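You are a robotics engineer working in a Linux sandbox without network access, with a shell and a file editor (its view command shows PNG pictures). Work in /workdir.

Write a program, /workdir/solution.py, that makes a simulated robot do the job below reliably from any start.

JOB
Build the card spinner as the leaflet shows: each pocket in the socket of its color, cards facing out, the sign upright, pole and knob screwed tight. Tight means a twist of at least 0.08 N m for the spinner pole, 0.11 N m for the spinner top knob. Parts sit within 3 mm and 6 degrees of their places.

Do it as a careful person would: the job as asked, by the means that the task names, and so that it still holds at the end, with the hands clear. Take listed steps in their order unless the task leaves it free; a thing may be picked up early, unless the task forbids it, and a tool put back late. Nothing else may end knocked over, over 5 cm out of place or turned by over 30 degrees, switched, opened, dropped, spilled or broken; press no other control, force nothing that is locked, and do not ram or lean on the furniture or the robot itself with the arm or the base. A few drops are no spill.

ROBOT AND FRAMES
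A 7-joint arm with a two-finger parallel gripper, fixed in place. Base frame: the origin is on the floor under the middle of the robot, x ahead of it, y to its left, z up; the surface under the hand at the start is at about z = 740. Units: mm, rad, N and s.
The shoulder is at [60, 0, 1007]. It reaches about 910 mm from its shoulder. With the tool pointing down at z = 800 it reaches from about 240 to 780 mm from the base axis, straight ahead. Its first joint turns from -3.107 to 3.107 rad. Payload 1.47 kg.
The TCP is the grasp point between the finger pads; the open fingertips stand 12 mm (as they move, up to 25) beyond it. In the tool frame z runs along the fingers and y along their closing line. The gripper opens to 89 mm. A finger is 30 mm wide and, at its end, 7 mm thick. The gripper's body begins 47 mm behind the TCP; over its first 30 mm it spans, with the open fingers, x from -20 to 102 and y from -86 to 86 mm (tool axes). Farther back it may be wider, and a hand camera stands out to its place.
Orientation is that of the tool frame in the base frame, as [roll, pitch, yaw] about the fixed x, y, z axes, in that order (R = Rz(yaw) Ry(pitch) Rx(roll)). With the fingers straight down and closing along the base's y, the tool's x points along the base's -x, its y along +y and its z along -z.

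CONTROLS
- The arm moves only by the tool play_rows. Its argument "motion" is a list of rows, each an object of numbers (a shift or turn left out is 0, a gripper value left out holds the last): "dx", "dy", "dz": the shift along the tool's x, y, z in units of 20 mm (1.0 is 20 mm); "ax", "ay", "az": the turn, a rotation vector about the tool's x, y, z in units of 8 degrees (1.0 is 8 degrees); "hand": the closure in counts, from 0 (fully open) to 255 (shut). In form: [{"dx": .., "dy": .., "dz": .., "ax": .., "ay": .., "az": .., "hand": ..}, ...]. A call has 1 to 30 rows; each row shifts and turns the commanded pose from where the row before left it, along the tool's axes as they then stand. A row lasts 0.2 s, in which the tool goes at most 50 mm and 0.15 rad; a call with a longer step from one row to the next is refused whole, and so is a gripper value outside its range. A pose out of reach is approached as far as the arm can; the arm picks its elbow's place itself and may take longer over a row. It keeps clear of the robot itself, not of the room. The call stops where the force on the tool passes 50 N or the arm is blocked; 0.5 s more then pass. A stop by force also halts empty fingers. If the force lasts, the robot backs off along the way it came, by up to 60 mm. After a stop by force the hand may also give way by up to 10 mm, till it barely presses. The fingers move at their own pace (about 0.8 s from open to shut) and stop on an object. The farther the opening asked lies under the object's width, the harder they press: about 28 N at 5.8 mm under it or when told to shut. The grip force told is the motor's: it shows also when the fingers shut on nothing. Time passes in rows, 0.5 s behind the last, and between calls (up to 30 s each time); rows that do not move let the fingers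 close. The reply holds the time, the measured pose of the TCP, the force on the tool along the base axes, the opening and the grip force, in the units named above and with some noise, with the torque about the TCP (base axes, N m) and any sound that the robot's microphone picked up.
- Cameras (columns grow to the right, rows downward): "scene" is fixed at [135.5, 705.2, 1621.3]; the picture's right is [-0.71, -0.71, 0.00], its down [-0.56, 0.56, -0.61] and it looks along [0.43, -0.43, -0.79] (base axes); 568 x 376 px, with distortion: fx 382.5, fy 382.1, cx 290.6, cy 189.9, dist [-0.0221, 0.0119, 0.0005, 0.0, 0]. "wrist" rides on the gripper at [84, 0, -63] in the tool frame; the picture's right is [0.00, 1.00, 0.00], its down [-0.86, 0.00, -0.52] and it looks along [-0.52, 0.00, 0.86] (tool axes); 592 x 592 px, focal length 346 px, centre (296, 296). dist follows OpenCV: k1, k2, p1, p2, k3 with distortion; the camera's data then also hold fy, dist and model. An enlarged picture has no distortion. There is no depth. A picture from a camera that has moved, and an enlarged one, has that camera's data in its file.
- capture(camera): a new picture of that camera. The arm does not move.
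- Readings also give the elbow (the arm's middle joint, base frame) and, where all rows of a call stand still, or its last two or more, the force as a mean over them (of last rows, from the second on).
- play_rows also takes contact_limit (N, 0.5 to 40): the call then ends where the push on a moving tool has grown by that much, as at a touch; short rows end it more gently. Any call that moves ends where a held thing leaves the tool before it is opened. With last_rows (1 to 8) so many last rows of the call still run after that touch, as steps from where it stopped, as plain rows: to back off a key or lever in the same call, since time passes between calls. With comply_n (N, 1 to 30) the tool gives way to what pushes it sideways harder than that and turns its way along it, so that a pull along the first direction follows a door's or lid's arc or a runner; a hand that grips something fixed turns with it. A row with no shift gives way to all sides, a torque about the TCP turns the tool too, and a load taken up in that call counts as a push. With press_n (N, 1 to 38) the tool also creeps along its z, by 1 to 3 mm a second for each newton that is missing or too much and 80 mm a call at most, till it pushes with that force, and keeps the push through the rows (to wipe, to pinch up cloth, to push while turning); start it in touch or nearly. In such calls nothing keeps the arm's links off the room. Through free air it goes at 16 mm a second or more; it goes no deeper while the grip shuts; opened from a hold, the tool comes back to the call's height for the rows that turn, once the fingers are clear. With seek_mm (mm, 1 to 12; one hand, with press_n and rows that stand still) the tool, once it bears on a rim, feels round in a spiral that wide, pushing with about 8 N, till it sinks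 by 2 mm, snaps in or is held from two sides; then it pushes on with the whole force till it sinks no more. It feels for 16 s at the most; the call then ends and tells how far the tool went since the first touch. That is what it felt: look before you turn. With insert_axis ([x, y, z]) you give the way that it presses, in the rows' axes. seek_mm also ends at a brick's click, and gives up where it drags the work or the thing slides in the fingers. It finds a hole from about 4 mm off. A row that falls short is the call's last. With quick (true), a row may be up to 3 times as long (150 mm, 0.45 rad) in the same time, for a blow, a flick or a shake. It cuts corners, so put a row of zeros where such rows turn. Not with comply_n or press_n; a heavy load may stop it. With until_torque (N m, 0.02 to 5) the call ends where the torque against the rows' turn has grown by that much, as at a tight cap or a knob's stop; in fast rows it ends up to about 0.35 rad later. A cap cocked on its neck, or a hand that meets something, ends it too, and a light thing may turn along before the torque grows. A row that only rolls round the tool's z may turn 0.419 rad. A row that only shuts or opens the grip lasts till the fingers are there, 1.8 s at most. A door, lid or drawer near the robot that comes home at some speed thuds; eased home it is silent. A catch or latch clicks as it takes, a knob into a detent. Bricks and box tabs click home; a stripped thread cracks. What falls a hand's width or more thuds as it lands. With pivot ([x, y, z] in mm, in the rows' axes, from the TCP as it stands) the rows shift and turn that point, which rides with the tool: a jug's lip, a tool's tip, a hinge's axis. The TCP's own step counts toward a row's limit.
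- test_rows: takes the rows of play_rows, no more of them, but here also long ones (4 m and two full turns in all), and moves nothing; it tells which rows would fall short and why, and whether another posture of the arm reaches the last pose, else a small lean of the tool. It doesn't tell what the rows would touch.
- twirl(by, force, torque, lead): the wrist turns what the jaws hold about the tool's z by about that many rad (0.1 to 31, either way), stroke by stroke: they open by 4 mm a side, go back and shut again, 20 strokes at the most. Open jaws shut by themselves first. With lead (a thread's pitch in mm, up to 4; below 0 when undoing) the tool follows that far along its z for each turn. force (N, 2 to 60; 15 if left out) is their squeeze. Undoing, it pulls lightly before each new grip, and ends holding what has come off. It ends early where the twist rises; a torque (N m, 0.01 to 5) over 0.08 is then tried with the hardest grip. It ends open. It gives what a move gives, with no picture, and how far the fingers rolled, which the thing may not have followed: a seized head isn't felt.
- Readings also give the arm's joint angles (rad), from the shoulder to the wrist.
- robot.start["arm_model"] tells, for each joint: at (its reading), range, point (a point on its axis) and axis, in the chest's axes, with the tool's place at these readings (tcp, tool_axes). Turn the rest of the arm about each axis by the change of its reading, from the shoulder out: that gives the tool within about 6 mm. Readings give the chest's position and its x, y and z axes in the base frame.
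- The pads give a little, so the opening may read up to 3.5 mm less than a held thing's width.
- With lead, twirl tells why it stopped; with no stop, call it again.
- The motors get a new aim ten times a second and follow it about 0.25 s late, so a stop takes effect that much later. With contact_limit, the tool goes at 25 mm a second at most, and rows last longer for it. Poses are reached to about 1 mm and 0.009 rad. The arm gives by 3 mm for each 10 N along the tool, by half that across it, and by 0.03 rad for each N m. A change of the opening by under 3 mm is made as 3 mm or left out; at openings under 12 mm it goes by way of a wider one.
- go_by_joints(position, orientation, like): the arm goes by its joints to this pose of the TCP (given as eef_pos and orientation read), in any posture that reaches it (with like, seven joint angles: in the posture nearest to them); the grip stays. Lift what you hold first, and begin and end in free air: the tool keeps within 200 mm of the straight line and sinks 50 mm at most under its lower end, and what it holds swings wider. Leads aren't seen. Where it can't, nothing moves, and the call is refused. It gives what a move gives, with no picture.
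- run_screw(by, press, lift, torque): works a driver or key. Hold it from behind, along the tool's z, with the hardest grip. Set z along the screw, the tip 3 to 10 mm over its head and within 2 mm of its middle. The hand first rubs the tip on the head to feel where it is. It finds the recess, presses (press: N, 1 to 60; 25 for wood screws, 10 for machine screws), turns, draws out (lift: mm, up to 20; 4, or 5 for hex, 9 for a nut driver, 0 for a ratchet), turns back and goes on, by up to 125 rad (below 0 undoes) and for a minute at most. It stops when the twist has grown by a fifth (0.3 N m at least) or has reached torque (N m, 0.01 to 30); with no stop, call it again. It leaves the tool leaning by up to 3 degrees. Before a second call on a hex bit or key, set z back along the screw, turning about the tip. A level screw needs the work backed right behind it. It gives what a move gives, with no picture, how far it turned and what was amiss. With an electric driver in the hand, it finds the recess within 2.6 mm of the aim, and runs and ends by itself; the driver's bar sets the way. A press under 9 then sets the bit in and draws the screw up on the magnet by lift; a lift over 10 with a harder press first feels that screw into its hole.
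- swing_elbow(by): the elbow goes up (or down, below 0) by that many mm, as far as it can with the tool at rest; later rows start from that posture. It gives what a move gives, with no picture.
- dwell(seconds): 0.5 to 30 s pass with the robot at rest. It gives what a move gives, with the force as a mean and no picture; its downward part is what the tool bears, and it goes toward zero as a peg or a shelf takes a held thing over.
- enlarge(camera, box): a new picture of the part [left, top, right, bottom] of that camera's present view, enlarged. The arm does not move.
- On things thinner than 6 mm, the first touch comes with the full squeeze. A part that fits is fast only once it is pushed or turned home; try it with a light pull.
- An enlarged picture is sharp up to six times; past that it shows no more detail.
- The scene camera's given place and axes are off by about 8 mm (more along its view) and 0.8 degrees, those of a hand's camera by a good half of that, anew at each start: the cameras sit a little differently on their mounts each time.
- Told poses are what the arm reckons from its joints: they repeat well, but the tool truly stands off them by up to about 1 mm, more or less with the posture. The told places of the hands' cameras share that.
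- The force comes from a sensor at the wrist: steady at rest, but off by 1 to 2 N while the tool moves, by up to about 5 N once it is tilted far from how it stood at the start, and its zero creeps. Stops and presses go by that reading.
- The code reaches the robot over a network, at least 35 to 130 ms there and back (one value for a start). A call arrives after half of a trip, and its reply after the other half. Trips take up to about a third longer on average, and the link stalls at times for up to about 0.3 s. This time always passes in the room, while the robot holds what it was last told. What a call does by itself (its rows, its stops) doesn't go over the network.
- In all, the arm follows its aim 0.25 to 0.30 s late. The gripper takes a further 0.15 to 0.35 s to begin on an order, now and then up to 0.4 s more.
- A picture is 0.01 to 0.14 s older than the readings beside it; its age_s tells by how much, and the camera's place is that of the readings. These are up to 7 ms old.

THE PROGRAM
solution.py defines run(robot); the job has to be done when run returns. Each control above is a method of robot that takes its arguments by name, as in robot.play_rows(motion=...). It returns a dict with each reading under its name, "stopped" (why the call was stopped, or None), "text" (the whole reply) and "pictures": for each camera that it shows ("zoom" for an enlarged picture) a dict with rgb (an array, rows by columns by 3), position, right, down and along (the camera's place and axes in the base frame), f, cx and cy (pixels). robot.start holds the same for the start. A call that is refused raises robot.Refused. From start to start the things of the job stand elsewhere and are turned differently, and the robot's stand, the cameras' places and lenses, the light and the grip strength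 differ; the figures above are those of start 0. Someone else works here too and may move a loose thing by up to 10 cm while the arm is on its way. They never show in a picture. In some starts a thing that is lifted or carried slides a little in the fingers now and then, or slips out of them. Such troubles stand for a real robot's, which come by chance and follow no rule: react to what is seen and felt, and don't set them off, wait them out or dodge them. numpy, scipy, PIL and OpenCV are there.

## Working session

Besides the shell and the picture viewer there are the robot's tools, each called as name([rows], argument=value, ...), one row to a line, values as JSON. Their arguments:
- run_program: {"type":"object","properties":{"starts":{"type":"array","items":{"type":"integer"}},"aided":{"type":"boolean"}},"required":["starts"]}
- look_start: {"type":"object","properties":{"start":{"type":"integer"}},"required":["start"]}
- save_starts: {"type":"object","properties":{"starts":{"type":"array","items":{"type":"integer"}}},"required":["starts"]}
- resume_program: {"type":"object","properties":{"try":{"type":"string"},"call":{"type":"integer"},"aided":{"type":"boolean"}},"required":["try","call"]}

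Start 0 reads:
time: 0.0
eef_pos: [389.4, 97.7, 1070.2]
orientation: [3.142, 0.0, -3.14]
contact_force: [0.0, 0.0, 0.0]
wrist_torque: [0.0, 0.0, 0.0]
opening: 88.8
finger_force: 0.1
joint angles: [1.222, -0.639, -0.674, 2.164, -0.38, 1.508, -2.464]
elbow: [42.1, -144.1, 1266.9]
chest position: [0.0, 0.2, 1007.0]
chest axes: [[1.0, -0.0002, 0.0], [0.0002, 1.0, 0.0], [0.0, 0.0, 1.0]]
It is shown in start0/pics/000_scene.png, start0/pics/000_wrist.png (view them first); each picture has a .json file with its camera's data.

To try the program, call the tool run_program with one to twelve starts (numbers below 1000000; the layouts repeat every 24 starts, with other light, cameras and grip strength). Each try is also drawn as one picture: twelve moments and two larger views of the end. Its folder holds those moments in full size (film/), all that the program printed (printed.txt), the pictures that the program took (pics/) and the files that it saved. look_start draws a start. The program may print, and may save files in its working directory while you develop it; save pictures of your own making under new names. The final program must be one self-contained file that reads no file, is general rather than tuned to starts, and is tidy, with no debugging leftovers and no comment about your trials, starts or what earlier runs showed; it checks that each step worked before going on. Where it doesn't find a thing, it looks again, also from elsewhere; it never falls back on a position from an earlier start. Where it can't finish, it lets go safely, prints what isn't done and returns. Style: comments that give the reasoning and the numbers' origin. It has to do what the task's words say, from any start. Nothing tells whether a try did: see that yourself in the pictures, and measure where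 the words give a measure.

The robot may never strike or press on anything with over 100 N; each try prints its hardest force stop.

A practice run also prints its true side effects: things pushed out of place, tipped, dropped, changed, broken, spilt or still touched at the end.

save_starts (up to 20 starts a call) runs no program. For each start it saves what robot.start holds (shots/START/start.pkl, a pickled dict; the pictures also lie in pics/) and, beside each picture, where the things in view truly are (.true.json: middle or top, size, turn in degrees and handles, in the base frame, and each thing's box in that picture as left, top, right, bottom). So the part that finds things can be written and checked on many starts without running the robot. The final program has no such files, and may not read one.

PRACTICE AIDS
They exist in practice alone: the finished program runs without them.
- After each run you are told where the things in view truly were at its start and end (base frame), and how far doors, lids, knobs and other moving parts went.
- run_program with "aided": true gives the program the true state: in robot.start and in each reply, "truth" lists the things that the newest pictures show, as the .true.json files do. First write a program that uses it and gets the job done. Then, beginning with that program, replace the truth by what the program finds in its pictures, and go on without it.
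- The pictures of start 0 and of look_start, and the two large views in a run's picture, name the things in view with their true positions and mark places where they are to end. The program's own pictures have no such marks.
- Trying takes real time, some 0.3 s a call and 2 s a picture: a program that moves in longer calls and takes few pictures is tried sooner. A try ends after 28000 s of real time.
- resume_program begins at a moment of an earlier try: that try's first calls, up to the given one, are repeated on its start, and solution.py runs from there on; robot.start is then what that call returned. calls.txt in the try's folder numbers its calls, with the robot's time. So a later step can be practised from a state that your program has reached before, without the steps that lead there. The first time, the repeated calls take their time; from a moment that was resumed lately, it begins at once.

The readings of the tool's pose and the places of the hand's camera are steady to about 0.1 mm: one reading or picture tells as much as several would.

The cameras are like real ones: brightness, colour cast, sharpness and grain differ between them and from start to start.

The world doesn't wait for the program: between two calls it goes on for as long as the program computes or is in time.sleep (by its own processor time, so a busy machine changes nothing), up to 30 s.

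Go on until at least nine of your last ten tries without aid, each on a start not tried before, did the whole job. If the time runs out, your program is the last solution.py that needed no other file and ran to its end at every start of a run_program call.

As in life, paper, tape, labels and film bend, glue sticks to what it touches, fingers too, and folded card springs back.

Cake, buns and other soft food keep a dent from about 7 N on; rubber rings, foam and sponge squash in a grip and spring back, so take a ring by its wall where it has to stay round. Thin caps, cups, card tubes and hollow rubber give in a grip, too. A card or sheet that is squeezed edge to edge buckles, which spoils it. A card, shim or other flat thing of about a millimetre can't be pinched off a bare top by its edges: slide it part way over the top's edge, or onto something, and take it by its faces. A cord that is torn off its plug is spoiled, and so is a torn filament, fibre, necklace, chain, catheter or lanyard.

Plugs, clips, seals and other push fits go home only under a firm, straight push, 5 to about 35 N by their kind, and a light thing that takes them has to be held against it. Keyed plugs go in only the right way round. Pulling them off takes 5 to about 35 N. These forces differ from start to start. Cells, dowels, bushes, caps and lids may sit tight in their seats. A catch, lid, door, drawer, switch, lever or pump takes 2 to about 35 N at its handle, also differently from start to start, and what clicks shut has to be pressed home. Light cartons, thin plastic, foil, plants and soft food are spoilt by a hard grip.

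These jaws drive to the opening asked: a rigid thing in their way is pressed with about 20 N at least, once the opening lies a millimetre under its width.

```bash
cd /workdir; ls -laR . | head -50; cat start0/pics/*.json; nproc; free -g; python3 -V
```

```text
.:
total 16
drwxr-xr-x  4 agent agent 4096 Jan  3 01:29 .
drwxr-xr-x 22 root  root  4096 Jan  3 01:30 ..
drwxr-xr-x  2 agent agent 4096 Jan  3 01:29 pics
drwxr-xr-x  3 agent agent 4096 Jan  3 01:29 start0

./pics:
total 8
drwxr-xr-x 2 agent agent 4096 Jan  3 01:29 .
drwxr-xr-x 4 agent agent 4096 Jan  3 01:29 ..

./start0:
total 12
drwxr-xr-x 3 agent agent 4096 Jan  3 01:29 .
drwxr-xr-x 4 agent agent 4096 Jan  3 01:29 ..
drwxr-xr-x 2 agent agent 4096 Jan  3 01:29 pics

./start0/pics:
total 764
drwxr-xr-x 2 agent agent   4096 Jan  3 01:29 .
drwxr-xr-x 3 agent agent   4096 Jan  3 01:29 ..
-rw-r--r-- 1 agent agent    270 Jan  1  1970 000_scene.json
-rw-r--r-- 1 agent agent 329513 Jan  1  1970 000_scene.png
-rw-r--r-- 1 agent agent    194 Jan  1  1970 000_wrist.json
-rw-r--r-- 1 agent agent 432651 Jan  1  1970 000_wrist.png
{"position": [135.5, 705.2, 1621.3], "right": [-0.7084, -0.7058, 0.0], "down": [-0.5596, 0.5618, -0.6093], "along": [0.43, -0.4317, -0.7929], "f": 382.5, "cx": 290.6, "cy": 189.9, "fy": 382.1, "dist": [-0.0221, 0.0119, 0.0005, 0.0, 0], "model": "radial", "age_s": 0.087}{"position": [305.5, 99.2, 1132.4], "right": [-0.0008, 1.0, -0.0008], "down": [0.8561, 0.0011, 0.5168], "along": [0.5168, -0.0003, -0.8561], "f": 346.3, "cx": 296.0, "cy": 296.0, "age_s": 0.024}2
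               total        used        free      shared  buff/cache   available
Mem:               3           0           3           0           0           3
Swap:              0           0           0
Python 3.13.15
```

View /workdir/start0/pics/000_scene.png

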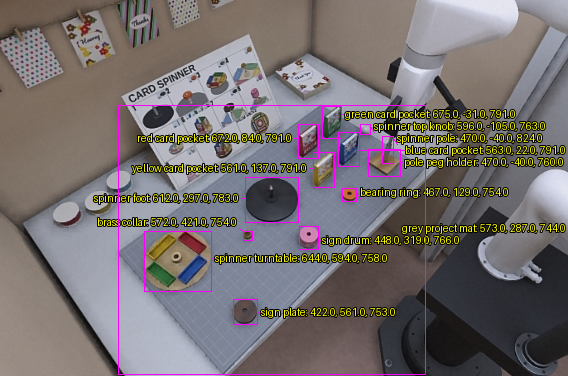

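View /workdir/start0/pics/000_wrist.png

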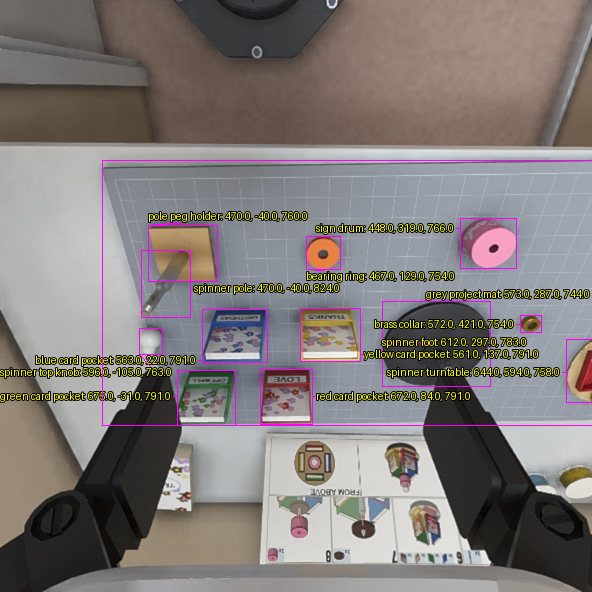

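save_starts(starts=[0,1,2,3,4,5,6,7,8,9,10,11])

```text
shots/0: start.pkl, pics/000_scene.true.json, pics/000_wrist.true.json
shots/1: start.pkl, pics/000_scene.true.json, pics/000_wrist.true.json
shots/2: start.pkl, pics/000_scene.true.json, pics/000_wrist.true.json
shots/3: start.pkl, pics/000_scene.true.json, pics/000_wrist.true.json
shots/4: start.pkl, pics/000_scene.true.json, pics/000_wrist.true.json
shots/5: start.pkl, pics/000_scene.true.json, pics/000_wrist.true.json
shots/6: start.pkl, pics/000_scene.true.json, pics/000_wrist.true.json
shots/7: start.pkl, pics/000_scene.true.json, pics/000_wrist.true.json
shots/8: start.pkl, pics/000_scene.true.json, pics/000_wrist.true.json
shots/9: start.pkl, pics/000_scene.true.json, pics/000_wrist.true.json
shots/10: start.pkl, pics/000_scene.true.json, pics/000_wrist.true.json
shots/11: start.pkl, pics/000_scene.true.json, pics/000_wrist.true.json
```

```bash
cd /workdir; ls -R shots | head -40; cat shots/0/pics/*.true.json; python3 -c "
import pickle
d=pickle.load(open('shots/0/start.pkl','rb'))
for k,v in d.items():
    if k=='pictures':
        for c,p in v.items(): print(c,{a:(b if a!='rgb' else b.shape) for a,b in p.items()})
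    else: print(k,':',v)
"; pip list 2>/dev/null
```

```text
shots:
0
1
10
11
2
3
4
5
6
7
8
9

shots/0:
pics
start.pkl

shots/0/pics:
000_scene.json
000_scene.png
000_scene.true.json
000_wrist.json
000_wrist.png
000_wrist.true.json

shots/1:
pics
start.pkl

shots/1/pics:
000_scene.json
000_scene.png
000_scene.true.json
000_wrist.json
000_wrist.png
000_wrist.true.json

shots/10:
pics
{"time_s": 0.0, "things": [{"name": "spinner foot", "centre": [612.0, 297.0, 783.0], "size": [150.0, 150.0, 68.0], "yaw": -16.0, "tilt": 0, "foot_top_z": [749.0, 817.0], "box": [245, 177, 298, 222]}, {"name": "bearing ring", "centre": [467.0, 129.0, 754.0], "size": [40.0, 40.0, 10.0], "yaw": 180.0, "tilt": 0, "foot_top_z": [749.0, 759.0], "box": [342, 188, 356, 201]}, {"name": "spinner turntable", "centre": [644.0, 594.0, 758.0], "size": [168.0, 168.0, 19.0], "yaw": 9.0, "tilt": 0, "foot_top_z": [749.0, 768.0], "box": [144, 231, 211, 291]}, {"name": "brass collar", "centre": [572.0, 421.0, 754.0], "size": [23.0, 23.0, 10.0], "yaw": -29.0, "tilt": 0, "foot_top_z": [749.0, 758.0], "box": [243, 231, 252, 240]}, {"name": "red card pocket", "centre": [672.0, 84.0, 791.0], "size": [68.0, 20.0, 84.0], "yaw": -89.0, "tilt": 0, "foot_top_z": [749.0, 833.0], "box": [298, 124, 318, 158]}, {"name": "yellow card pocket", "centre": [561.0, 137.0, 791.0], "size": [68.0, 20.0, 84.0], "yaw": -89.0, "tilt": 0, "foot_top_z": [749.0, 833.0], "box": [313, 152, 334, 187]}, {"name": "green card pocket", "centre": [675.0, -31.0, 791.0], "size": [68.0, 20.0, 84.0], "yaw": -89.0, "tilt": 0, "foot_top_z": [749.0, 833.0], "box": [322, 106, 341, 138]}, {"name": "blue card pocket", "centre": [563.0, 22.0, 791.0], "size": [68.0, 20.0, 84.0], "yaw": -89.0, "tilt": 0, "foot_top_z": [749.0, 833.0], "box": [338, 132, 359, 166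]}, {"name": "sign plate", "centre": [422.0, 561.0, 753.0], "size": [56.0, 56.0, 9.0], "yaw": -75.0, "tilt": 0, "foot_top_z": [749.0, 758.0], "box": [233, 299, 257, 324]}, {"name": "sign drum", "centre": [448.0, 319.0, 766.0], "size": [48.0, 48.0, 34.0], "yaw": 66.0, "tilt": 0, "foot_top_z": [749.0, 783.0], "box": [299, 226, 318, 249]}, {"name": "spinner pole", "centre": [470.0, -40.0, 824.0], "size": [16.0, 16.0, 125.0], "yaw": -89.0, "tilt": 0, "foot_top_z": [761.0, 886.0], "box": [382, 136, 393, 163]}, {"name": "spinner top knob", "centre": [596.0, -105.0, 763.0], "size": [28.0, 28.0, 35.0], "yaw": -18.0, "tilt": 90, "foot_top_z": [749.0, 777.0], "box": [360, 124, 370, 134]}, {"name": "pole peg holder", "centre": [470.0, -40.0, 760.0], "size": [70.0, 70.0, 22.0], "yaw": -89.0, "tilt": 0, "foot_top_z": [749.0, 770.0], "box": [368, 149, 400, 176]}, {"name": "grey project mat", "centre": [573.0, 287.0, 744.0], "size": [800.0, 420.0, 9.0], "yaw": -89.0, "tilt": 0, "foot_top_z": [740.0, 749.0], "box": [118, 105, 425, 374]}]}{"time_s": 0.0, "things": [{"name": "spinner foot", "centre": [612.0, 297.0, 783.0], "size": [150.0, 150.0, 68.0], "yaw": -16.0, "tilt": 0, "foot_top_z": [749.0, 817.0], "box": [382, 301, 490, 386]}, {"name": "bearing ring", "centre": [467.0, 129.0, 754.0], "size": [40.0, 40.0, 10.0], "yaw": 180.0, "tilt": 0, "foot_top_z": [749.0, 759.0], "box": [306, 236, 340, 269]}, {"name": "spinner turntable", "centre": [644.0, 594.0, 758.0], "size": [168.0, 168.0, 19.0], "yaw": 9.0, "tilt": 0, "foot_top_z": [749.0, 768.0], "box": [566, 339, 592, 402]}, {"name": "brass collar", "centre": [572.0, 421.0, 754.0], "size": [23.0, 23.0, 10.0], "yaw": -29.0, "tilt": 0, "foot_top_z": [749.0, 758.0], "box": [520, 315, 541, 332]}, {"name": "red card pocket", "centre": [672.0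, 84.0, 791.0], "size": [68.0, 20.0, 84.0], "yaw": -89.0, "tilt": 0, "foot_top_z": [749.0, 833.0], "box": [260, 369, 312, 424]}, {"name": "yellow card pocket", "centre": [561.0, 137.0, 791.0], "size": [68.0, 20.0, 84.0], "yaw": -89.0, "tilt": 0, "foot_top_z": [749.0, 833.0], "box": [300, 308, 360, 361]}, {"name": "green card pocket", "centre": [675.0, -31.0, 791.0], "size": [68.0, 20.0, 84.0], "yaw": -89.0, "tilt": 0, "foot_top_z": [749.0, 833.0], "box": [177, 370, 235, 425]}, {"name": "blue card pocket", "centre": [563.0, 22.0, 791.0], "size": [68.0, 20.0, 84.0], "yaw": -89.0, "tilt": 0, "foot_top_z": [749.0, 833.0], "box": [202, 309, 267, 362]}, {"name": "sign plate", "centre": [422.0, 561.0, 753.0], "size": [56.0, 56.0, 9.0], "yaw": -75.0, "tilt": 0, "foot_top_z": [749.0, 758.0]}, {"name": "sign drum", "centre": [448.0, 319.0, 766.0], "size": [48.0, 48.0, 34.0], "yaw": 66.0, "tilt": 0, "foot_top_z": [749.0, 783.0], "box": [460, 218, 516, 268]}, {"name": "spinner pole", "centre": [470.0, -40.0, 824.0], "size": [16.0, 16.0, 125.0], "yaw": -89.0, "tilt": 0, "foot_top_z": [761.0, 886.0], "box": [141, 250, 190, 317]}, {"name": "spinner top knob", "centre": [596.0, -105.0, 763.0], "size": [28.0, 28.0, 35.0], "yaw": -18.0, "tilt": 90, "foot_top_z": [749.0, 777.0], "box": [139, 328, 162, 354]}, {"name": "pole peg holder", "centre": [470.0, -40.0, 760.0], "size": [70.0, 70.0, 22.0], "yaw": -89.0, "tilt": 0, "foot_top_z": [749.0, 770.0], "box": [148, 225, 217, 281]}, {"name": "grey project mat", "centre": [573.0, 287.0, 744.0], "size": [800.0, 420.0, 9.0], "yaw": -89.0, "tilt": 0, "foot_top_z": [740.0, 749.0], "box": [102, 160, 592, 425]}]}stopped : None
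text : time: 0.0
eef_pos: [389.4, 97.7, 1070.2]
orientation: [3.142, 0.0, -3.14]
contact_force: [0.0, 0.0, 0.0]
wrist_torque: [0.0, 0.0, 0.0]
opening: 88.8
finger_force: 0.1
joint angles: [1.222, -0.639, -0.674, 2.164, -0.38, 1.508, -2.464]
elbow: [42.1, -144.1, 1266.9]
chest position: [0.0, 0.2, 1007.0]
chest axes: [[1.0, -0.0002, 0.0], [0.0002, 1.0, 0.0], [0.0, 0.0, 1.0]]
time : 0.0
eef_pos : [389.4, 97.7, 1070.2]
orientation : [3.142, 0.0, -3.14]
contact_force : [0.0, 0.0, 0.0]
wrist_torque : [0.0, 0.0, 0.0]
opening : 88.8
finger_force : 0.1
joint angles : [1.222, -0.639, -0.674, 2.164, -0.38, 1.508, -2.464]
elbow : [42.1, -144.1, 1266.9]
chest position : [0.0, 0.2, 1007.0]
chest axes : [[1.0, -0.0002, 0.0], [0.0002, 1.0, 0.0], [0.0, 0.0, 1.0]]
scene {'position': array([ 135.5,  705.2, 1621.3]), 'right': array([-0.7084, -0.7058,  0.    ]), 'down': array([-0.5596,  0.5618, -0.6093]), 'along': array([ 0.43  , -0.4317, -0.7929]), 'f': 382.5, 'cx': 290.6, 'cy': 189.9, 'fy': 382.1, 'dist': array([-0.0221,  0.0119,  0.0005,  0.    ,  0.    ]), 'model': 'radial', 'age_s': 0.087, 'rgb': (376, 568, 3)}
wrist {'position': array([ 305.5,   99.2, 1132.4]), 'right': array([-8.e-04,  1.e+00, -8.e-04]), 'down': array([0.8561, 0.0011, 0.5168]), 'along': array([ 5.168e-01, -3.000e-04, -8.561e-01]), 'f': 346.3, 'cx': 296.0, 'cy': 296.0, 'age_s': 0.024, 'rgb': (592, 592, 3)}
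arm_model : {'at': [1.22225, -0.63862, -0.67335, 2.16421, -0.38135, 1.50866, -2.46493], 'range': [[-3.05433, 3.05433], [-2.02458, 2.05949], [-3.05433, 3.05433], [-0.05236, 3.15905], [-3.05433, 3.05433], [-1.65806, 3.10669], [-3.05433, 3.05433]], 'point': [[60.0, 0.0, 0.0], [60.0, 0.0, 0.0], [0.4, -164.1, 235.3], [42.4, -144.4, 259.7], [330.3, 50.3, 310.1], [330.3, 50.3, 310.1], [389.4, 98.0, 213.0]], 'axis': [[0.0, 0.0, 1.0], [-0.9399, 0.3415, 0.0], [-0.2035, -0.5602, 0.8029], [-0.5638, 0.7376, 0.3717], [0.7774, 0.6258, -0.0626], [-0.6271, 0.779, 0.0003], [-0.0006, 0.0, -1.0]], 'slides': [False, False, False, False, False, False, False], 'tcp': [389.3, 98.0, 63.2], 'tool_axes': [[-1.0, -0.0011, 0.0006], [-0.0011, 1.0, 0.0], [-0.0006, 0.0, -1.0]]}
```

save_starts(starts=[12,13,14,15,16,17,18,19,20,21,22,23])

```text
shots/12: start.pkl, pics/000_scene.true.json, pics/000_wrist.true.json
shots/13: start.pkl, pics/000_scene.true.json, pics/000_wrist.true.json
shots/14: start.pkl, pics/000_scene.true.json, pics/000_wrist.true.json
shots/15: start.pkl, pics/000_scene.true.json, pics/000_wrist.true.json
shots/16: start.pkl, pics/000_scene.true.json, pics/000_wrist.true.json
shots/17: start.pkl, pics/000_scene.true.json, pics/000_wrist.true.json
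shots/18: start.pkl, pics/000_scene.true.json, pics/000_wrist.true.json
shots/19: start.pkl, pics/000_scene.true.json, pics/000_wrist.true.json
shots/20: start.pkl, pics/000_scene.true.json, pics/000_wrist.true.json
shots/21: start.pkl, pics/000_scene.true.json, pics/000_wrist.true.json
shots/22: start.pkl, pics/000_scene.true.json, pics/000_wrist.true.json
shots/23: start.pkl, pics/000_scene.true.json, pics/000_wrist.true.json
```

```bash
cd /workdir; cat > solution.py <<'E'
import numpy as np
from PIL import Image
def run(robot):
    r=robot.enlarge(camera="scene", box=[110,25,290,195])
    print(r['text']); print({k:v for k,v in r['pictures']['zoom'].items() if k!='rgb'}, r['pictures']['zoom']['rgb'].shape)
    r=robot.enlarge(camera="scene", box=[120,35,210,125])
    r=robot.enlarge(camera="scene", box=[190,35,280,125])
    r=robot.enlarge(camera="scene", box=[140,100,230,190])
    r=robot.enlarge(camera="scene", box=[190,80,280,170])
    r=robot.enlarge(camera="wrist", box=[260,425,500,570])
    print({k:v for k,v in r['pictures']['zoom'].items() if k!='rgb'}, r['pictures']['zoom']['rgb'].shape)
    r=robot.enlarge(camera="wrist", box=[120,215,240,360])
    r=robot.enlarge(camera="scene", box=[135,215,225,305])
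    print(dir(robot))
E
python3 - <<'E'
import json,pickle
for s in range(12):
    t=json.load(open(f'/workdir/shots/{s}/pics/000_scene.true.json'))
    d=pickle.load(open(f'/workdir/shots/{s}/start.pkl','rb'))
    print(s,d['eef_pos'],d['orientation'],d['pictures']['scene']['position'],d['chest position'])
    for x in t['things']: print('   ',x['name'],x['centre'],x['size'],x['yaw'],x['tilt'],x['foot_top_z'])
E
```

```text
0 [389.4, 97.7, 1070.2] [3.142, 0.0, -3.14] [ 135.5  705.2 1621.3] [0.0, 0.2, 1007.0]
    spinner foot [612.0, 297.0, 783.0] [150.0, 150.0, 68.0] -16.0 0 [749.0, 817.0]
    bearing ring [467.0, 129.0, 754.0] [40.0, 40.0, 10.0] 180.0 0 [749.0, 759.0]
    spinner turntable [644.0, 594.0, 758.0] [168.0, 168.0, 19.0] 9.0 0 [749.0, 768.0]
    brass collar [572.0, 421.0, 754.0] [23.0, 23.0, 10.0] -29.0 0 [749.0, 758.0]
    red card pocket [672.0, 84.0, 791.0] [68.0, 20.0, 84.0] -89.0 0 [749.0, 833.0]
    yellow card pocket [561.0, 137.0, 791.0] [68.0, 20.0, 84.0] -89.0 0 [749.0, 833.0]
    green card pocket [675.0, -31.0, 791.0] [68.0, 20.0, 84.0] -89.0 0 [749.0, 833.0]
    blue card pocket [563.0, 22.0, 791.0] [68.0, 20.0, 84.0] -89.0 0 [749.0, 833.0]
    sign plate [422.0, 561.0, 753.0] [56.0, 56.0, 9.0] -75.0 0 [749.0, 758.0]
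    sign drum [448.0, 319.0, 766.0] [48.0, 48.0, 34.0] 66.0 0 [749.0, 783.0]
    spinner pole [470.0, -40.0, 824.0] [16.0, 16.0, 125.0] -89.0 0 [761.0, 886.0]
    spinner top knob [596.0, -105.0, 763.0] [28.0, 28.0, 35.0] -18.0 90 [749.0, 777.0]
    pole peg holder [470.0, -40.0, 760.0] [70.0, 70.0, 22.0] -89.0 0 [749.0, 770.0]
    grey project mat [573.0, 287.0, 744.0] [800.0, 420.0, 9.0] -89.0 0 [740.0, 749.0]
1 [408.7, 343.2, 1054.6] [3.142, 0.0, 3.142] [ 176.2 -190.  1579.8] [-0.1, 0.1, 1007.0]
    spinner foot [596.0, 271.0, 783.0] [150.0, 150.0, 68.0] 0.0 0 [749.0, 817.0]
    bearing ring [436.0, 72.0, 754.0] [40.0, 40.0, 10.0] -50.0 0 [749.0, 759.0]
    spinner turntable [709.0, 499.0, 758.0] [168.0, 168.0, 19.0] -18.0 0 [749.0, 768.0]
    brass collar [426.0, 272.0, 754.0] [23.0, 23.0, 10.0] -114.0 0 [749.0, 758.0]
    red card pocket [723.0, 52.0, 791.0] [68.0, 20.0, 84.0] -90.0 0 [749.0, 833.0]
    yellow card pocket [614.0, 108.0, 791.0] [68.0, 20.0, 84.0] -90.0 0 [749.0, 833.0]
    green card pocket [722.0, -63.0, 791.0] [68.0, 20.0, 84.0] -90.0 0 [749.0, 833.0]
    blue card pocket [613.0, -7.0, 791.0] [68.0, 20.0, 84.0] -90.0 0 [749.0, 833.0]
    sign plate [445.0, 450.0, 753.0] [56.0, 56.0, 9.0] 158.0 0 [749.0, 758.0]
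    sign drum [665.0, -46.0, 766.0] [48.0, 48.0, 34.0] -85.0 0 [749.0, 783.0]
    spinner pole [517.0, -66.0, 824.0] [16.0, 16.0, 125.0] -90.0 0 [761.0, 886.0]
    spinner top knob [584.0, -84.0, 763.0] [28.0, 28.0, 35.0] 12.0 90 [749.0, 777.0]
    grey project mat [630.0, 258.0, 744.0] [800.0, 420.0, 9.0] -90.0 0 [740.0, 749.0]
2 [379.8, 264.3, 1059.8] [-3.141, 0.0, -3.14] [ 184.6  -21.9 2107.5] [0.1, 0.0, 1006.9]
    spinner foot [362.0, 349.0, 783.0] [150.0, 150.0, 68.0] 138.0 0 [749.0, 817.0]
    bearing ring [117.0, 452.0, 754.0] [40.0, 40.0, 10.0] -137.0 0 [749.0, 759.0]
    spinner turntable [264.0, 630.0, 758.0] [168.0, 168.0, 19.0] 158.0 0 [749.0, 768.0]
    brass collar [42.0, 576.0, 754.0] [23.0, 23.0, 10.0] 139.0 0 [749.0, 758.0]
    red card pocket [572.0, 307.0, 791.0] [68.0, 20.0, 84.0] -44.0 0 [749.0, 833.0]
    yellow card pocket [456.0, 266.0, 791.0] [68.0, 20.0, 84.0] -44.0 0 [749.0, 833.0]
    green card pocket [655.0, 227.0, 791.0] [68.0, 20.0, 84.0] -44.0 0 [749.0, 833.0]
    blue card pocket [539.0, 186.0, 791.0] [68.0, 20.0, 84.0] -44.0 0 [749.0, 833.0]
    sign plate [187.0, 287.0, 753.0] [56.0, 56.0, 9.0] 58.0 0 [749.0, 758.0]
    sign drum [558.0, 422.0, 766.0] [48.0, 48.0, 34.0] -129.0 0 [749.0, 783.0]
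    spinner pole [516.0, 76.0, 824.0] [16.0, 16.0, 125.0] -44.0 0 [761.0, 886.0]
    spinner top knob [443.0, 53.0, 763.0] [28.0, 28.0, 35.0] 54.0 90 [749.0, 777.0]
    grey project mat [359.0, 381.0, 744.0] [800.0, 420.0, 9.0] -44.0 0 [740.0, 749.0]
    pole peg holder [516.0, 76.0, 760.0] [70.0, 70.0, 22.0] -44.0 0 [749.0, 770.0]
3 [493.9, -201.9, 994.1] [3.141, -0.002, -3.141] [ 149.5 -178.8 1671.7] [-0.1, -0.1, 1007.0]
    spinner foot [666.0, 234.0, 783.0] [150.0, 150.0, 68.0] -99.0 0 [749.0, 817.0]
    bearing ring [447.0, 257.0, 754.0] [40.0, 40.0, 10.0] 171.0 0 [749.0, 759.0]
    spinner turntable [701.0, 542.0, 758.0] [168.0, 168.0, 19.0] 71.0 0 [749.0, 768.0]
    brass collar [450.0, 562.0, 754.0] [23.0, 23.0, 10.0] -168.0 0 [749.0, 758.0]
    red card pocket [723.0, 16.0, 791.0] [68.0, 20.0, 84.0] -90.0 0 [749.0, 833.0]
    yellow card pocket [613.0, 71.0, 791.0] [68.0, 20.0, 84.0] -90.0 0 [749.0, 833.0]
    green card pocket [723.0, -99.0, 791.0] [68.0, 20.0, 84.0] -90.0 0 [749.0, 833.0]
    blue card pocket [613.0, -44.0, 791.0] [68.0, 20.0, 84.0] -90.0 0 [749.0, 833.0]
    sign plate [523.0, 479.0, 753.0] [56.0, 56.0, 9.0] -170.0 0 [749.0, 758.0]
    sign drum [481.0, 165.0, 766.0] [48.0, 48.0, 34.0] -76.0 0 [749.0, 783.0]
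    spinner pole [518.0, -104.0, 824.0] [16.0, 16.0, 125.0] -90.0 0 [761.0, 886.0]
    spinner top knob [506.0, 305.0, 763.0] [28.0, 28.0, 35.0] 22.0 90 [749.0, 777.0]
    pole peg holder [518.0, -104.0, 760.0] [70.0, 70.0, 22.0] -90.0 0 [749.0, 770.0]
4 [456.2, 77.0, 1046.5] [3.141, -0.002, 3.14] [ 185.2  443.  1747.4] [0.0, 0.0, 1006.9]
    spinner foot [664.0, 306.0, 783.0] [150.0, 150.0, 68.0] 73.0 0 [749.0, 817.0]
    bearing ring [404.0, 375.0, 754.0] [40.0, 40.0, 10.0] -37.0 0 [749.0, 759.0]
    spinner turntable [689.0, 513.0, 758.0] [168.0, 168.0, 19.0] 103.0 0 [749.0, 768.0]
    brass collar [433.0, 303.0, 754.0] [23.0, 23.0, 10.0] 39.0 0 [749.0, 758.0]
    red card pocket [667.0, 105.0, 791.0] [68.0, 20.0, 84.0] -90.0 0 [749.0, 833.0]
    yellow card pocket [557.0, 160.0, 791.0] [68.0, 20.0, 84.0] -90.0 0 [749.0, 833.0]
    green card pocket [667.0, -10.0, 791.0] [68.0, 20.0, 84.0] -90.0 0 [749.0, 833.0]
    blue card pocket [557.0, 45.0, 791.0] [68.0, 20.0, 84.0] -90.0 0 [749.0, 833.0]
    sign plate [486.0, 657.0, 753.0] [56.0, 56.0, 9.0] 90.0 0 [749.0, 758.0]
    sign drum [454.0, 479.0, 766.0] [48.0, 48.0, 34.0] -49.0 0 [749.0, 783.0]
    spinner pole [462.0, -15.0, 824.0] [16.0, 16.0, 125.0] -90.0 0 [761.0, 886.0]
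    spinner top knob [525.0, -111.0, 756.0] [28.0, 28.0, 35.0] -102.0 134 [731.0, 780.0]
    pole peg holder [462.0, -15.0, 760.0] [70.0, 70.0, 22.0] -90.0 0 [749.0, 770.0]
    grey project mat [572.0, 310.0, 744.0] [800.0, 420.0, 9.0] -90.0 0 [740.0, 749.0]
5 [236.1, 318.8, 1092.8] [-3.141, 0.0, 3.142] [ 228.9 -336.3 1566.6] [-0.0, -0.1, 1007.0]
    spinner foot [624.0, 233.0, 783.0] [150.0, 150.0, 68.0] -47.0 0 [749.0, 817.0]
    bearing ring [423.0, 256.0, 754.0] [40.0, 40.0, 10.0] 50.0 0 [749.0, 759.0]
    spinner turntable [621.0, 483.0, 758.0] [168.0, 168.0, 19.0] 89.0 0 [749.0, 768.0]
    brass collar [647.0, 365.0, 754.0] [23.0, 23.0, 10.0] -3.0 0 [749.0, 758.0]
    red card pocket [659.0, -37.0, 791.0] [68.0, 20.0, 84.0] -91.0 0 [749.0, 833.0]
    yellow card pocket [550.0, 21.0, 791.0] [68.0, 20.0, 84.0] -91.0 0 [749.0, 833.0]
    green card pocket [656.0, -152.0, 791.0] [68.0, 20.0, 84.0] -91.0 0 [749.0, 833.0]
    blue card pocket [547.0, -94.0, 791.0] [68.0, 20.0, 84.0] -91.0 0 [749.0, 833.0]
    sign plate [384.0, 490.0, 753.0] [56.0, 56.0, 9.0] 148.0 0 [749.0, 758.0]
    sign drum [414.0, 55.0, 766.0] [48.0, 48.0, 34.0] -72.0 0 [749.0, 783.0]
    spinner pole [451.0, -152.0, 824.0] [16.0, 16.0, 125.0] -91.0 0 [761.0, 886.0]
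    spinner top knob [717.0, -15.0, 763.0] [28.0, 28.0, 35.0] -91.0 90 [749.0, 777.0]
6 [388.0, -55.9, 1087.8] [3.142, 0.0, -3.142] [ 143.2  299.1 1806.5] [0.1, -0.2, 1007.1]
    spinner foot [598.0, 170.0, 783.0] [150.0, 150.0, 68.0] 88.0 0 [749.0, 817.0]
    bearing ring [379.0, 300.0, 754.0] [40.0, 40.0, 10.0] 117.0 0 [749.0, 759.0]
    spinner turntable [620.0, 497.0, 758.0] [168.0, 168.0, 19.0] 173.0 0 [749.0, 768.0]
    brass collar [414.0, 207.0, 754.0] [23.0, 23.0, 10.0] 0.0 0 [749.0, 758.0]
    red card pocket [670.0, -18.0, 791.0] [68.0, 20.0, 84.0] -91.0 0 [749.0, 833.0]
    yellow card pocket [561.0, 39.0, 791.0] [68.0, 20.0, 84.0] -91.0 0 [749.0, 833.0]
    green card pocket [669.0, -133.0, 791.0] [68.0, 20.0, 84.0] -91.0 0 [749.0, 833.0]
    blue card pocket [560.0, -76.0, 791.0] [68.0, 20.0, 84.0] -91.0 0 [749.0, 833.0]
    sign plate [468.0, 388.0, 753.0] [56.0, 56.0, 9.0] 148.0 0 [749.0, 758.0]
    sign drum [409.0, -218.0, 764.0] [48.0, 48.0, 34.0] 156.0 20 [737.0, 790.0]
    spinner pole [464.0, -135.0, 824.0] [16.0, 16.0, 125.0] -91.0 0 [761.0, 886.0]
    spinner top knob [709.0, 55.0, 763.0] [28.0, 28.0, 35.0] 147.0 90 [749.0, 777.0]
    pole peg holder [464.0, -135.0, 760.0] [70.0, 70.0, 22.0] -91.0 0 [749.0, 770.0]
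7 [533.4, -16.9, 1025.9] [3.14, 0.0, 3.14] [ 321.7  457.  1799. ] [0.1, 0.0, 1006.8]
    spinner foot [626.0, 269.0, 783.0] [150.0, 150.0, 68.0] -19.0 0 [749.0, 817.0]
    bearing ring [348.0, 289.0, 754.0] [40.0, 40.0, 10.0] -149.0 0 [749.0, 759.0]
    spinner turntable [561.0, 577.0, 758.0] [168.0, 168.0, 19.0] -102.0 0 [749.0, 768.0]
    brass collar [412.0, 295.0, 754.0] [23.0, 23.0, 10.0] -133.0 0 [749.0, 758.0]
    red card pocket [611.0, 92.0, 791.0] [68.0, 20.0, 84.0] -90.0 0 [749.0, 833.0]
    yellow card pocket [501.0, 147.0, 791.0] [68.0, 20.0, 84.0] -90.0 0 [749.0, 833.0]
    green card pocket [611.0, -23.0, 791.0] [68.0, 20.0, 84.0] -90.0 0 [749.0, 833.0]
    blue card pocket [501.0, 32.0, 791.0] [68.0, 20.0, 84.0] -90.0 0 [749.0, 833.0]
    sign plate [362.0, 644.0, 753.0] [56.0, 56.0, 9.0] 12.0 0 [749.0, 758.0]
    sign drum [539.0, -83.0, 766.0] [48.0, 48.0, 34.0] -140.0 0 [749.0, 783.0]
    spinner pole [406.0, -28.0, 824.0] [16.0, 16.0, 125.0] -90.0 0 [761.0, 886.0]
    spinner top knob [353.0, 223.0, 763.0] [28.0, 28.0, 35.0] -56.0 90 [749.0, 777.0]
    pole peg holder [406.0, -28.0, 760.0] [70.0, 70.0, 22.0] -90.0 0 [749.0, 770.0]
    grey project mat [516.0, 297.0, 744.0] [800.0, 420.0, 9.0] -90.0 0 [740.0, 749.0]
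8 [416.9, -48.5, 1104.1] [-3.14, 0.002, 3.141] [ 304.5  578.6 1604.9] [-0.0, 0.0, 1007.1]
    spinner foot [521.0, 167.0, 783.0] [150.0, 150.0, 68.0] -21.0 0 [749.0, 817.0]
    bearing ring [703.0, 229.0, 754.0] [40.0, 40.0, 10.0] 83.0 0 [749.0, 759.0]
    spinner turntable [701.0, 387.0, 758.0] [168.0, 168.0, 19.0] -120.0 0 [749.0, 768.0]
    brass collar [485.0, 315.0, 754.0] [23.0, 23.0, 10.0] 67.0 0 [749.0, 758.0]
    red card pocket [707.0, -44.0, 791.0] [68.0, 20.0, 84.0] -91.0 0 [749.0, 833.0]
    yellow card pocket [598.0, 13.0, 791.0] [68.0, 20.0, 84.0] -91.0 0 [749.0, 833.0]
    green card pocket [705.0, -159.0, 791.0] [68.0, 20.0, 84.0] -91.0 0 [749.0, 833.0]
    blue card pocket [596.0, -102.0, 791.0] [68.0, 20.0, 84.0] -91.0 0 [749.0, 833.0]
    sign plate [437.0, 418.0, 753.0] [56.0, 56.0, 9.0] 28.0 0 [749.0, 758.0]
    sign drum [758.0, 116.0, 766.0] [48.0, 48.0, 34.0] -138.0 0 [749.0, 783.0]
    spinner pole [500.0, -161.0, 824.0] [16.0, 16.0, 125.0] -91.0 0 [761.0, 886.0]
    spinner top knob [745.0, -73.0, 763.0] [28.0, 28.0, 35.0] -84.0 90 [749.0, 777.0]
    pole peg holder [500.0, -161.0, 760.0] [70.0, 70.0, 22.0] -91.0 0 [749.0, 770.0]
9 [472.2, 54.7, 1094.8] [3.141, 0.0, 3.138] [ 402.4  447.3 1745.3] [0.1, -0.1, 1006.9]
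    spinner foot [571.0, 151.0, 783.0] [150.0, 150.0, 68.0] -89.0 0 [749.0, 817.0]
    bearing ring [455.0, 197.0, 754.0] [40.0, 40.0, 10.0] 49.0 0 [749.0, 759.0]
    spinner turntable [607.0, 424.0, 758.0] [168.0, 168.0, 19.0] -169.0 0 [749.0, 768.0]
    brass collar [382.0, 181.0, 754.0] [23.0, 23.0, 10.0] -79.0 0 [749.0, 758.0]
    red card pocket [668.0, -53.0, 791.0] [68.0, 20.0, 84.0] -89.0 0 [749.0, 833.0]
    yellow card pocket [558.0, 1.0, 791.0] [68.0, 20.0, 84.0] -89.0 0 [749.0, 833.0]
    green card pocket [669.0, -168.0, 791.0] [68.0, 20.0, 84.0] -89.0 0 [749.0, 833.0]
    blue card pocket [559.0, -114.0, 791.0] [68.0, 20.0, 84.0] -89.0 0 [749.0, 833.0]
    sign plate [427.0, 395.0, 753.0] [56.0, 56.0, 9.0] 94.0 0 [749.0, 758.0]
    sign drum [411.0, -87.0, 766.0] [48.0, 48.0, 34.0] -95.0 0 [749.0, 783.0]
    spinner pole [464.0, -175.0, 824.0] [16.0, 16.0, 125.0] -89.0 0 [761.0, 886.0]
    spinner top knob [411.0, 17.0, 763.0] [28.0, 28.0, 35.0] -150.0 90 [749.0, 777.0]
    grey project mat [571.0, 151.0, 744.0] [800.0, 420.0, 9.0] -89.0 0 [740.0, 749.0]
    pole peg holder [464.0, -175.0, 760.0] [70.0, 70.0, 22.0] -89.0 0 [749.0, 770.0]
10 [397.5, -141.4, 1050.6] [-3.142, 0.0, -3.142] [ 357.9 -230.  1652.9] [0.1, 0.0, 1006.9]
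    spinner foot [625.0, 254.0, 783.0] [150.0, 150.0, 68.0] 66.0 0 [749.0, 817.0]
    bearing ring [444.0, 316.0, 754.0] [40.0, 40.0, 10.0] 54.0 0 [749.0, 759.0]
    spinner turntable [691.0, 521.0, 758.0] [168.0, 168.0, 19.0] 128.0 0 [749.0, 768.0]
    brass collar [427.0, 400.0, 754.0] [23.0, 23.0, 10.0] -1.0 0 [749.0, 758.0]
    red card pocket [727.0, 25.0, 791.0] [68.0, 20.0, 84.0] -90.0 0 [749.0, 833.0]
    yellow card pocket [617.0, 80.0, 791.0] [68.0, 20.0, 84.0] -90.0 0 [749.0, 833.0]
    green card pocket [727.0, -90.0, 791.0] [68.0, 20.0, 84.0] -90.0 0 [749.0, 833.0]
    blue card pocket [617.0, -35.0, 791.0] [68.0, 20.0, 84.0] -90.0 0 [749.0, 833.0]
    sign plate [512.0, 440.0, 753.0] [56.0, 56.0, 9.0] 93.0 0 [749.0, 758.0]
    sign drum [775.0, 293.0, 766.0] [48.0, 48.0, 34.0] -133.0 0 [749.0, 783.0]
    spinner pole [522.0, -95.0, 824.0] [16.0, 16.0, 125.0] -90.0 0 [761.0, 886.0]
    spinner top knob [450.0, 66.0, 763.0] [28.0, 28.0, 35.0] 152.0 90 [749.0, 777.0]
    pole peg holder [522.0, -95.0, 760.0] [70.0, 70.0, 22.0] -90.0 0 [749.0, 770.0]
11 [358.2, 141.3, 1101.9] [3.14, 0.0, 3.14] [ 209.5  307.6 2135.1] [0.1, 0.1, 1007.1]
    spinner foot [646.0, 246.0, 783.0] [150.0, 150.0, 68.0] -15.0 0 [749.0, 817.0]
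    bearing ring [334.0, 66.0, 754.0] [40.0, 40.0, 10.0] 12.0 0 [749.0, 759.0]
    spinner turntable [553.0, 521.0, 758.0] [168.0, 168.0, 19.0] 99.0 0 [749.0, 768.0]
    brass collar [556.0, 395.0, 754.0] [23.0, 23.0, 10.0] -131.0 0 [749.0, 758.0]
    red card pocket [618.0, 17.0, 791.0] [68.0, 20.0, 84.0] -89.0 0 [749.0, 833.0]
    yellow card pocket [507.0, 71.0, 791.0] [68.0, 20.0, 84.0] -89.0 0 [749.0, 833.0]
    green card pocket [619.0, -98.0, 791.0] [68.0, 20.0, 84.0] -89.0 0 [749.0, 833.0]
    blue card pocket [509.0, -44.0, 791.0] [68.0, 20.0, 84.0] -89.0 0 [749.0, 833.0]
    sign plate [392.0, 345.0, 753.0] [56.0, 56.0, 9.0] 20.0 0 [749.0, 758.0]
    sign drum [542.0, -190.0, 763.0] [48.0, 48.0, 34.0] -150.0 18 [737.0, 789.0]
    spinner pole [414.0, -106.0, 824.0] [16.0, 16.0, 125.0] -89.0 0 [761.0, 886.0]
    spinner top knob [384.0, 219.0, 763.0] [28.0, 28.0, 35.0] -100.0 90 [749.0, 777.0]
    grey project mat [521.0, 221.0, 744.0] [800.0, 420.0, 9.0] -89.0 0 [740.0, 749.0]
    pole peg holder [414.0, -106.0, 760.0] [70.0, 70.0, 22.0] -89.0 0 [749.0, 770.0]
```

run_program(starts=[0])

```text
start 0: the program ran to its end; ended at 1 s after 8 calls; force stops 0; side effects: none; picture: runs/003_start0/film.png
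truly, at the start (base frame, mm): spinner foot middle [612.0, 297.0, 783.0], turned -16.0 degrees; bearing ring middle [467.0, 129.0, 754.0], turned 180.0 degrees; spinner turntable middle [644.0, 594.0, 758.0], turned 9.0 degrees; brass collar middle [572.0, 421.0, 754.0], turned -29.0 degrees; red card pocket middle [672.0, 84.0, 791.0], turned -89.0 degrees; yellow card pocket middle [561.0, 137.0, 791.0], turned -89.0 degrees; green card pocket middle [675.0, -31.0, 791.0], turned -89.0 degrees; blue card pocket middle [563.0, 22.0, 791.0], turned -89.0 degrees; sign plate middle [422.0, 561.0, 753.0], turned -75.0 degrees; sign drum middle [448.0, 319.0, 766.0], turned 66.0 degrees; spinner pole middle [470.0, -40.0, 824.0], turned -89.0 degrees; spinner top knob middle [596.0, -105.0, 763.0], turned -18.0 degrees; pole peg holder middle [470.0, -40.0, 760.0], turned -89.0 degrees; grey project mat middle [573.0, 287.0, 744.0], turned -89.0 degrees
truly, at the end (base frame, mm): spinner foot middle [612.0, 297.0, 783.0], turned -16.0 degrees; bearing ring middle [467.0, 129.0, 754.0], turned 180.0 degrees; spinner turntable middle [644.0, 594.0, 758.0], turned 9.0 degrees; brass collar middle [572.0, 421.0, 754.0], turned -29.0 degrees; red card pocket middle [672.0, 84.0, 791.0], turned -89.0 degrees; yellow card pocket middle [561.0, 137.0, 791.0], turned -89.0 degrees; green card pocket middle [675.0, -31.0, 791.0], turned -89.0 degrees; blue card pocket middle [563.0, 22.0, 791.0], turned -89.0 degrees; sign plate middle [422.0, 561.0, 753.0], turned -75.0 degrees; sign drum middle [448.0, 319.0, 766.0], turned 66.0 degrees; spinner pole middle [470.0, -40.0, 824.0], turned -89.0 degrees; spinner top knob middle [596.0, -105.0, 763.0], turned -18.0 degrees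; pole peg holder middle [470.0, -40.0, 760.0], turned -89.0 degrees; grey project mat middle [573.0, 287.0, 744.0], turned -89.0 degrees
2.20 times; it has an f, cx and cy of its own
{'position': array([ 135.5,  705.2, 1621.3]), 'right': array([-0.7084, -0.7058,  0.    ]), 'down': array([-0.5596,  0.5618, -0.6093]), 'along': array([ 0.43  , -0.4317, -0.7929]), 'f': 840.0, 'cx': 484.3, 'cy': 365.3, 'age_s': 0.08} (377, 568, 3)
{'position': array([ 305.5,   99.3, 1132.4]), 'right': array([-1.1e-03,  1.0e+00, -8.0e-04]), 'down': array([0.8561, 0.0013, 0.5169]), 'along': array([ 5.169e-01, -1.000e-04, -8.561e-01]), 'f': 854.3, 'cx': 88.8, 'cy': -138.1, 'age_s': 0.029} (592, 592, 3)
['Refused', '__class__', '__copy__', '__deepcopy__', '__delattr__', '__dict__', '__dir__', '__doc__', '__eq__', '__firstlineno__', '__format__', '__ge__', '__getattr__', '__getattribute__', '__getstate__', '__gt__', '__hash__', '__init__', '__init_subclass__', '__le__', '__lt__', '__module__', '__ne__', '__new__', '__reduce__', '__reduce_ex__', '__repr__', '__setattr__', '__sizeof__', '__static_attributes__', '__str__', '__subclasshook__', '__weakref__', '_answer', '_n', 'start']
```

```bash
cd /workdir; ls -R runs/003_start0 | head -60; cat runs/003_start0/calls.txt; python3 -c "import cv2,scipy,numpy;print(cv2.__version__,scipy.__version__,numpy.__version__)"; python3 -c "import torch" ; python3 -c "import matplotlib"; python3 -c "import sklearn";python3 -c "import mujoco"; which gcc g++ cc
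```

```text
runs/003_start0:
calls.txt
film
film.png
pics
printed.txt
solution.py

runs/003_start0/film:
00_0s.png
01_0s.png
02_0s.png
03_0s.png
04_0s.png
05_0s.png
06_1s.png
07_1s.png
08_1s.png
09_1s.png
10_1s.png
11_1s.png

runs/003_start0/pics:
000_scene.json
000_scene.png
000_wrist.json
000_wrist.png
001_zoom.json
001_zoom.png
002_zoom.json
002_zoom.png
003_zoom.json
003_zoom.png
004_zoom.json
004_zoom.png
005_zoom.json
005_zoom.png
006_zoom.json
006_zoom.png
007_zoom.json
007_zoom.png
008_zoom.json
008_zoom.png
1 0.1 s enlarge
2 0.1 s enlarge
3 0.2 s enlarge
4 0.3 s enlarge
5 0.4 s enlarge
6 0.4 s enlarge
7 0.5 s enlarge
8 0.6 s enlarge
4.12.0 1.16.1 2.3.5Traceback (most recent call last):
  File "<string>", line 1, in <module>
    import torch
ModuleNotFoundError: No module named 'torch'
Traceback (most recent call last):
  File "<string>", line 1, in <module>
    import matplotlib
ModuleNotFoundError: No module named 'matplotlib'
Traceback (most recent call last):
  File "<string>", line 1, in <module>
    import sklearn
ModuleNotFoundError: No module named 'sklearn'
which: no gcc in (/usr/local/sbin:/usr/local/bin:/usr/sbin:/usr/bin:/sbin:/bin)
which: no g++ in (/usr/local/sbin:/usr/local/bin:/usr/sbin:/usr/bin:/sbin:/bin)
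which: no cc in (/usr/local/sbin:/usr/local/bin:/usr/sbin:/usr/bin:/sbin:/bin)
```

View /workdir/runs/003_start0/film.png

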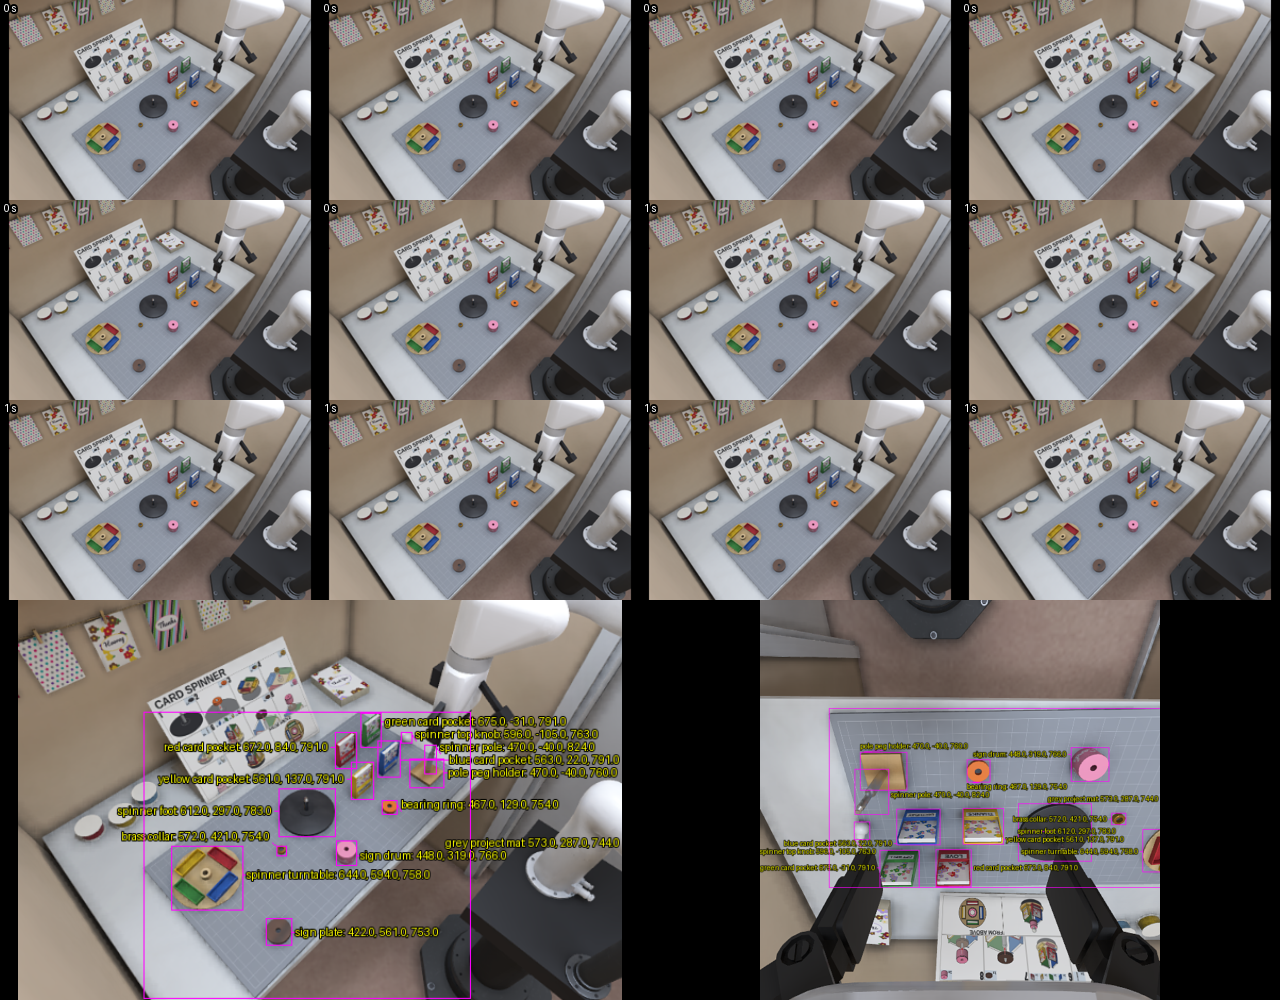

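```bash
cd /workdir; mkdir -p tmp; cat > mont.py <<'E'
import sys,cv2,numpy as np
def mont(files,out,cols=2,w=None,label=True):
    ims=[cv2.imread(f) if isinstance(f,str) else f for f in files]
    if w: ims=[cv2.resize(i,(w,int(i.shape[0]*w/i.shape[1])),interpolation=cv2.INTER_AREA if w<i.shape[1] else cv2.INTER_CUBIC) for i in ims]
    H=max(i.shape[0] for i in ims);W=max(i.shape[1] for i in ims)
    rows=(len(ims)+cols-1)//cols
    M=np.zeros((rows*H,cols*W,3),np.uint8)
    for k,i in enumerate(ims):
        i=i.copy()
        if label and isinstance(files[k],str):
            p=files[k].split('/')
            cv2.putText(i,(p[1][-12:]+' ' if len(p)>2 else '')+p[-1][:-4],(3,12),0,0.4,(0,255,255),1)
        M[k//cols*H:k//cols*H+i.shape[0],k%cols*W:k%cols*W+i.shape[1]]=i
    cv2.imwrite(out,M)
if __name__=='__main__':
    mont(sys.argv[4:],sys.argv[1],int(sys.argv[2]),int(sys.argv[3]) or None)
E
python3 mont.py tmp/a.png 2 800 runs/003_start0/pics/00[2-5]_zoom.png; python3 mont.py tmp/b.png 2 700 runs/003_start0/pics/00[1678]_zoom.png
```

```text
(no output)
```

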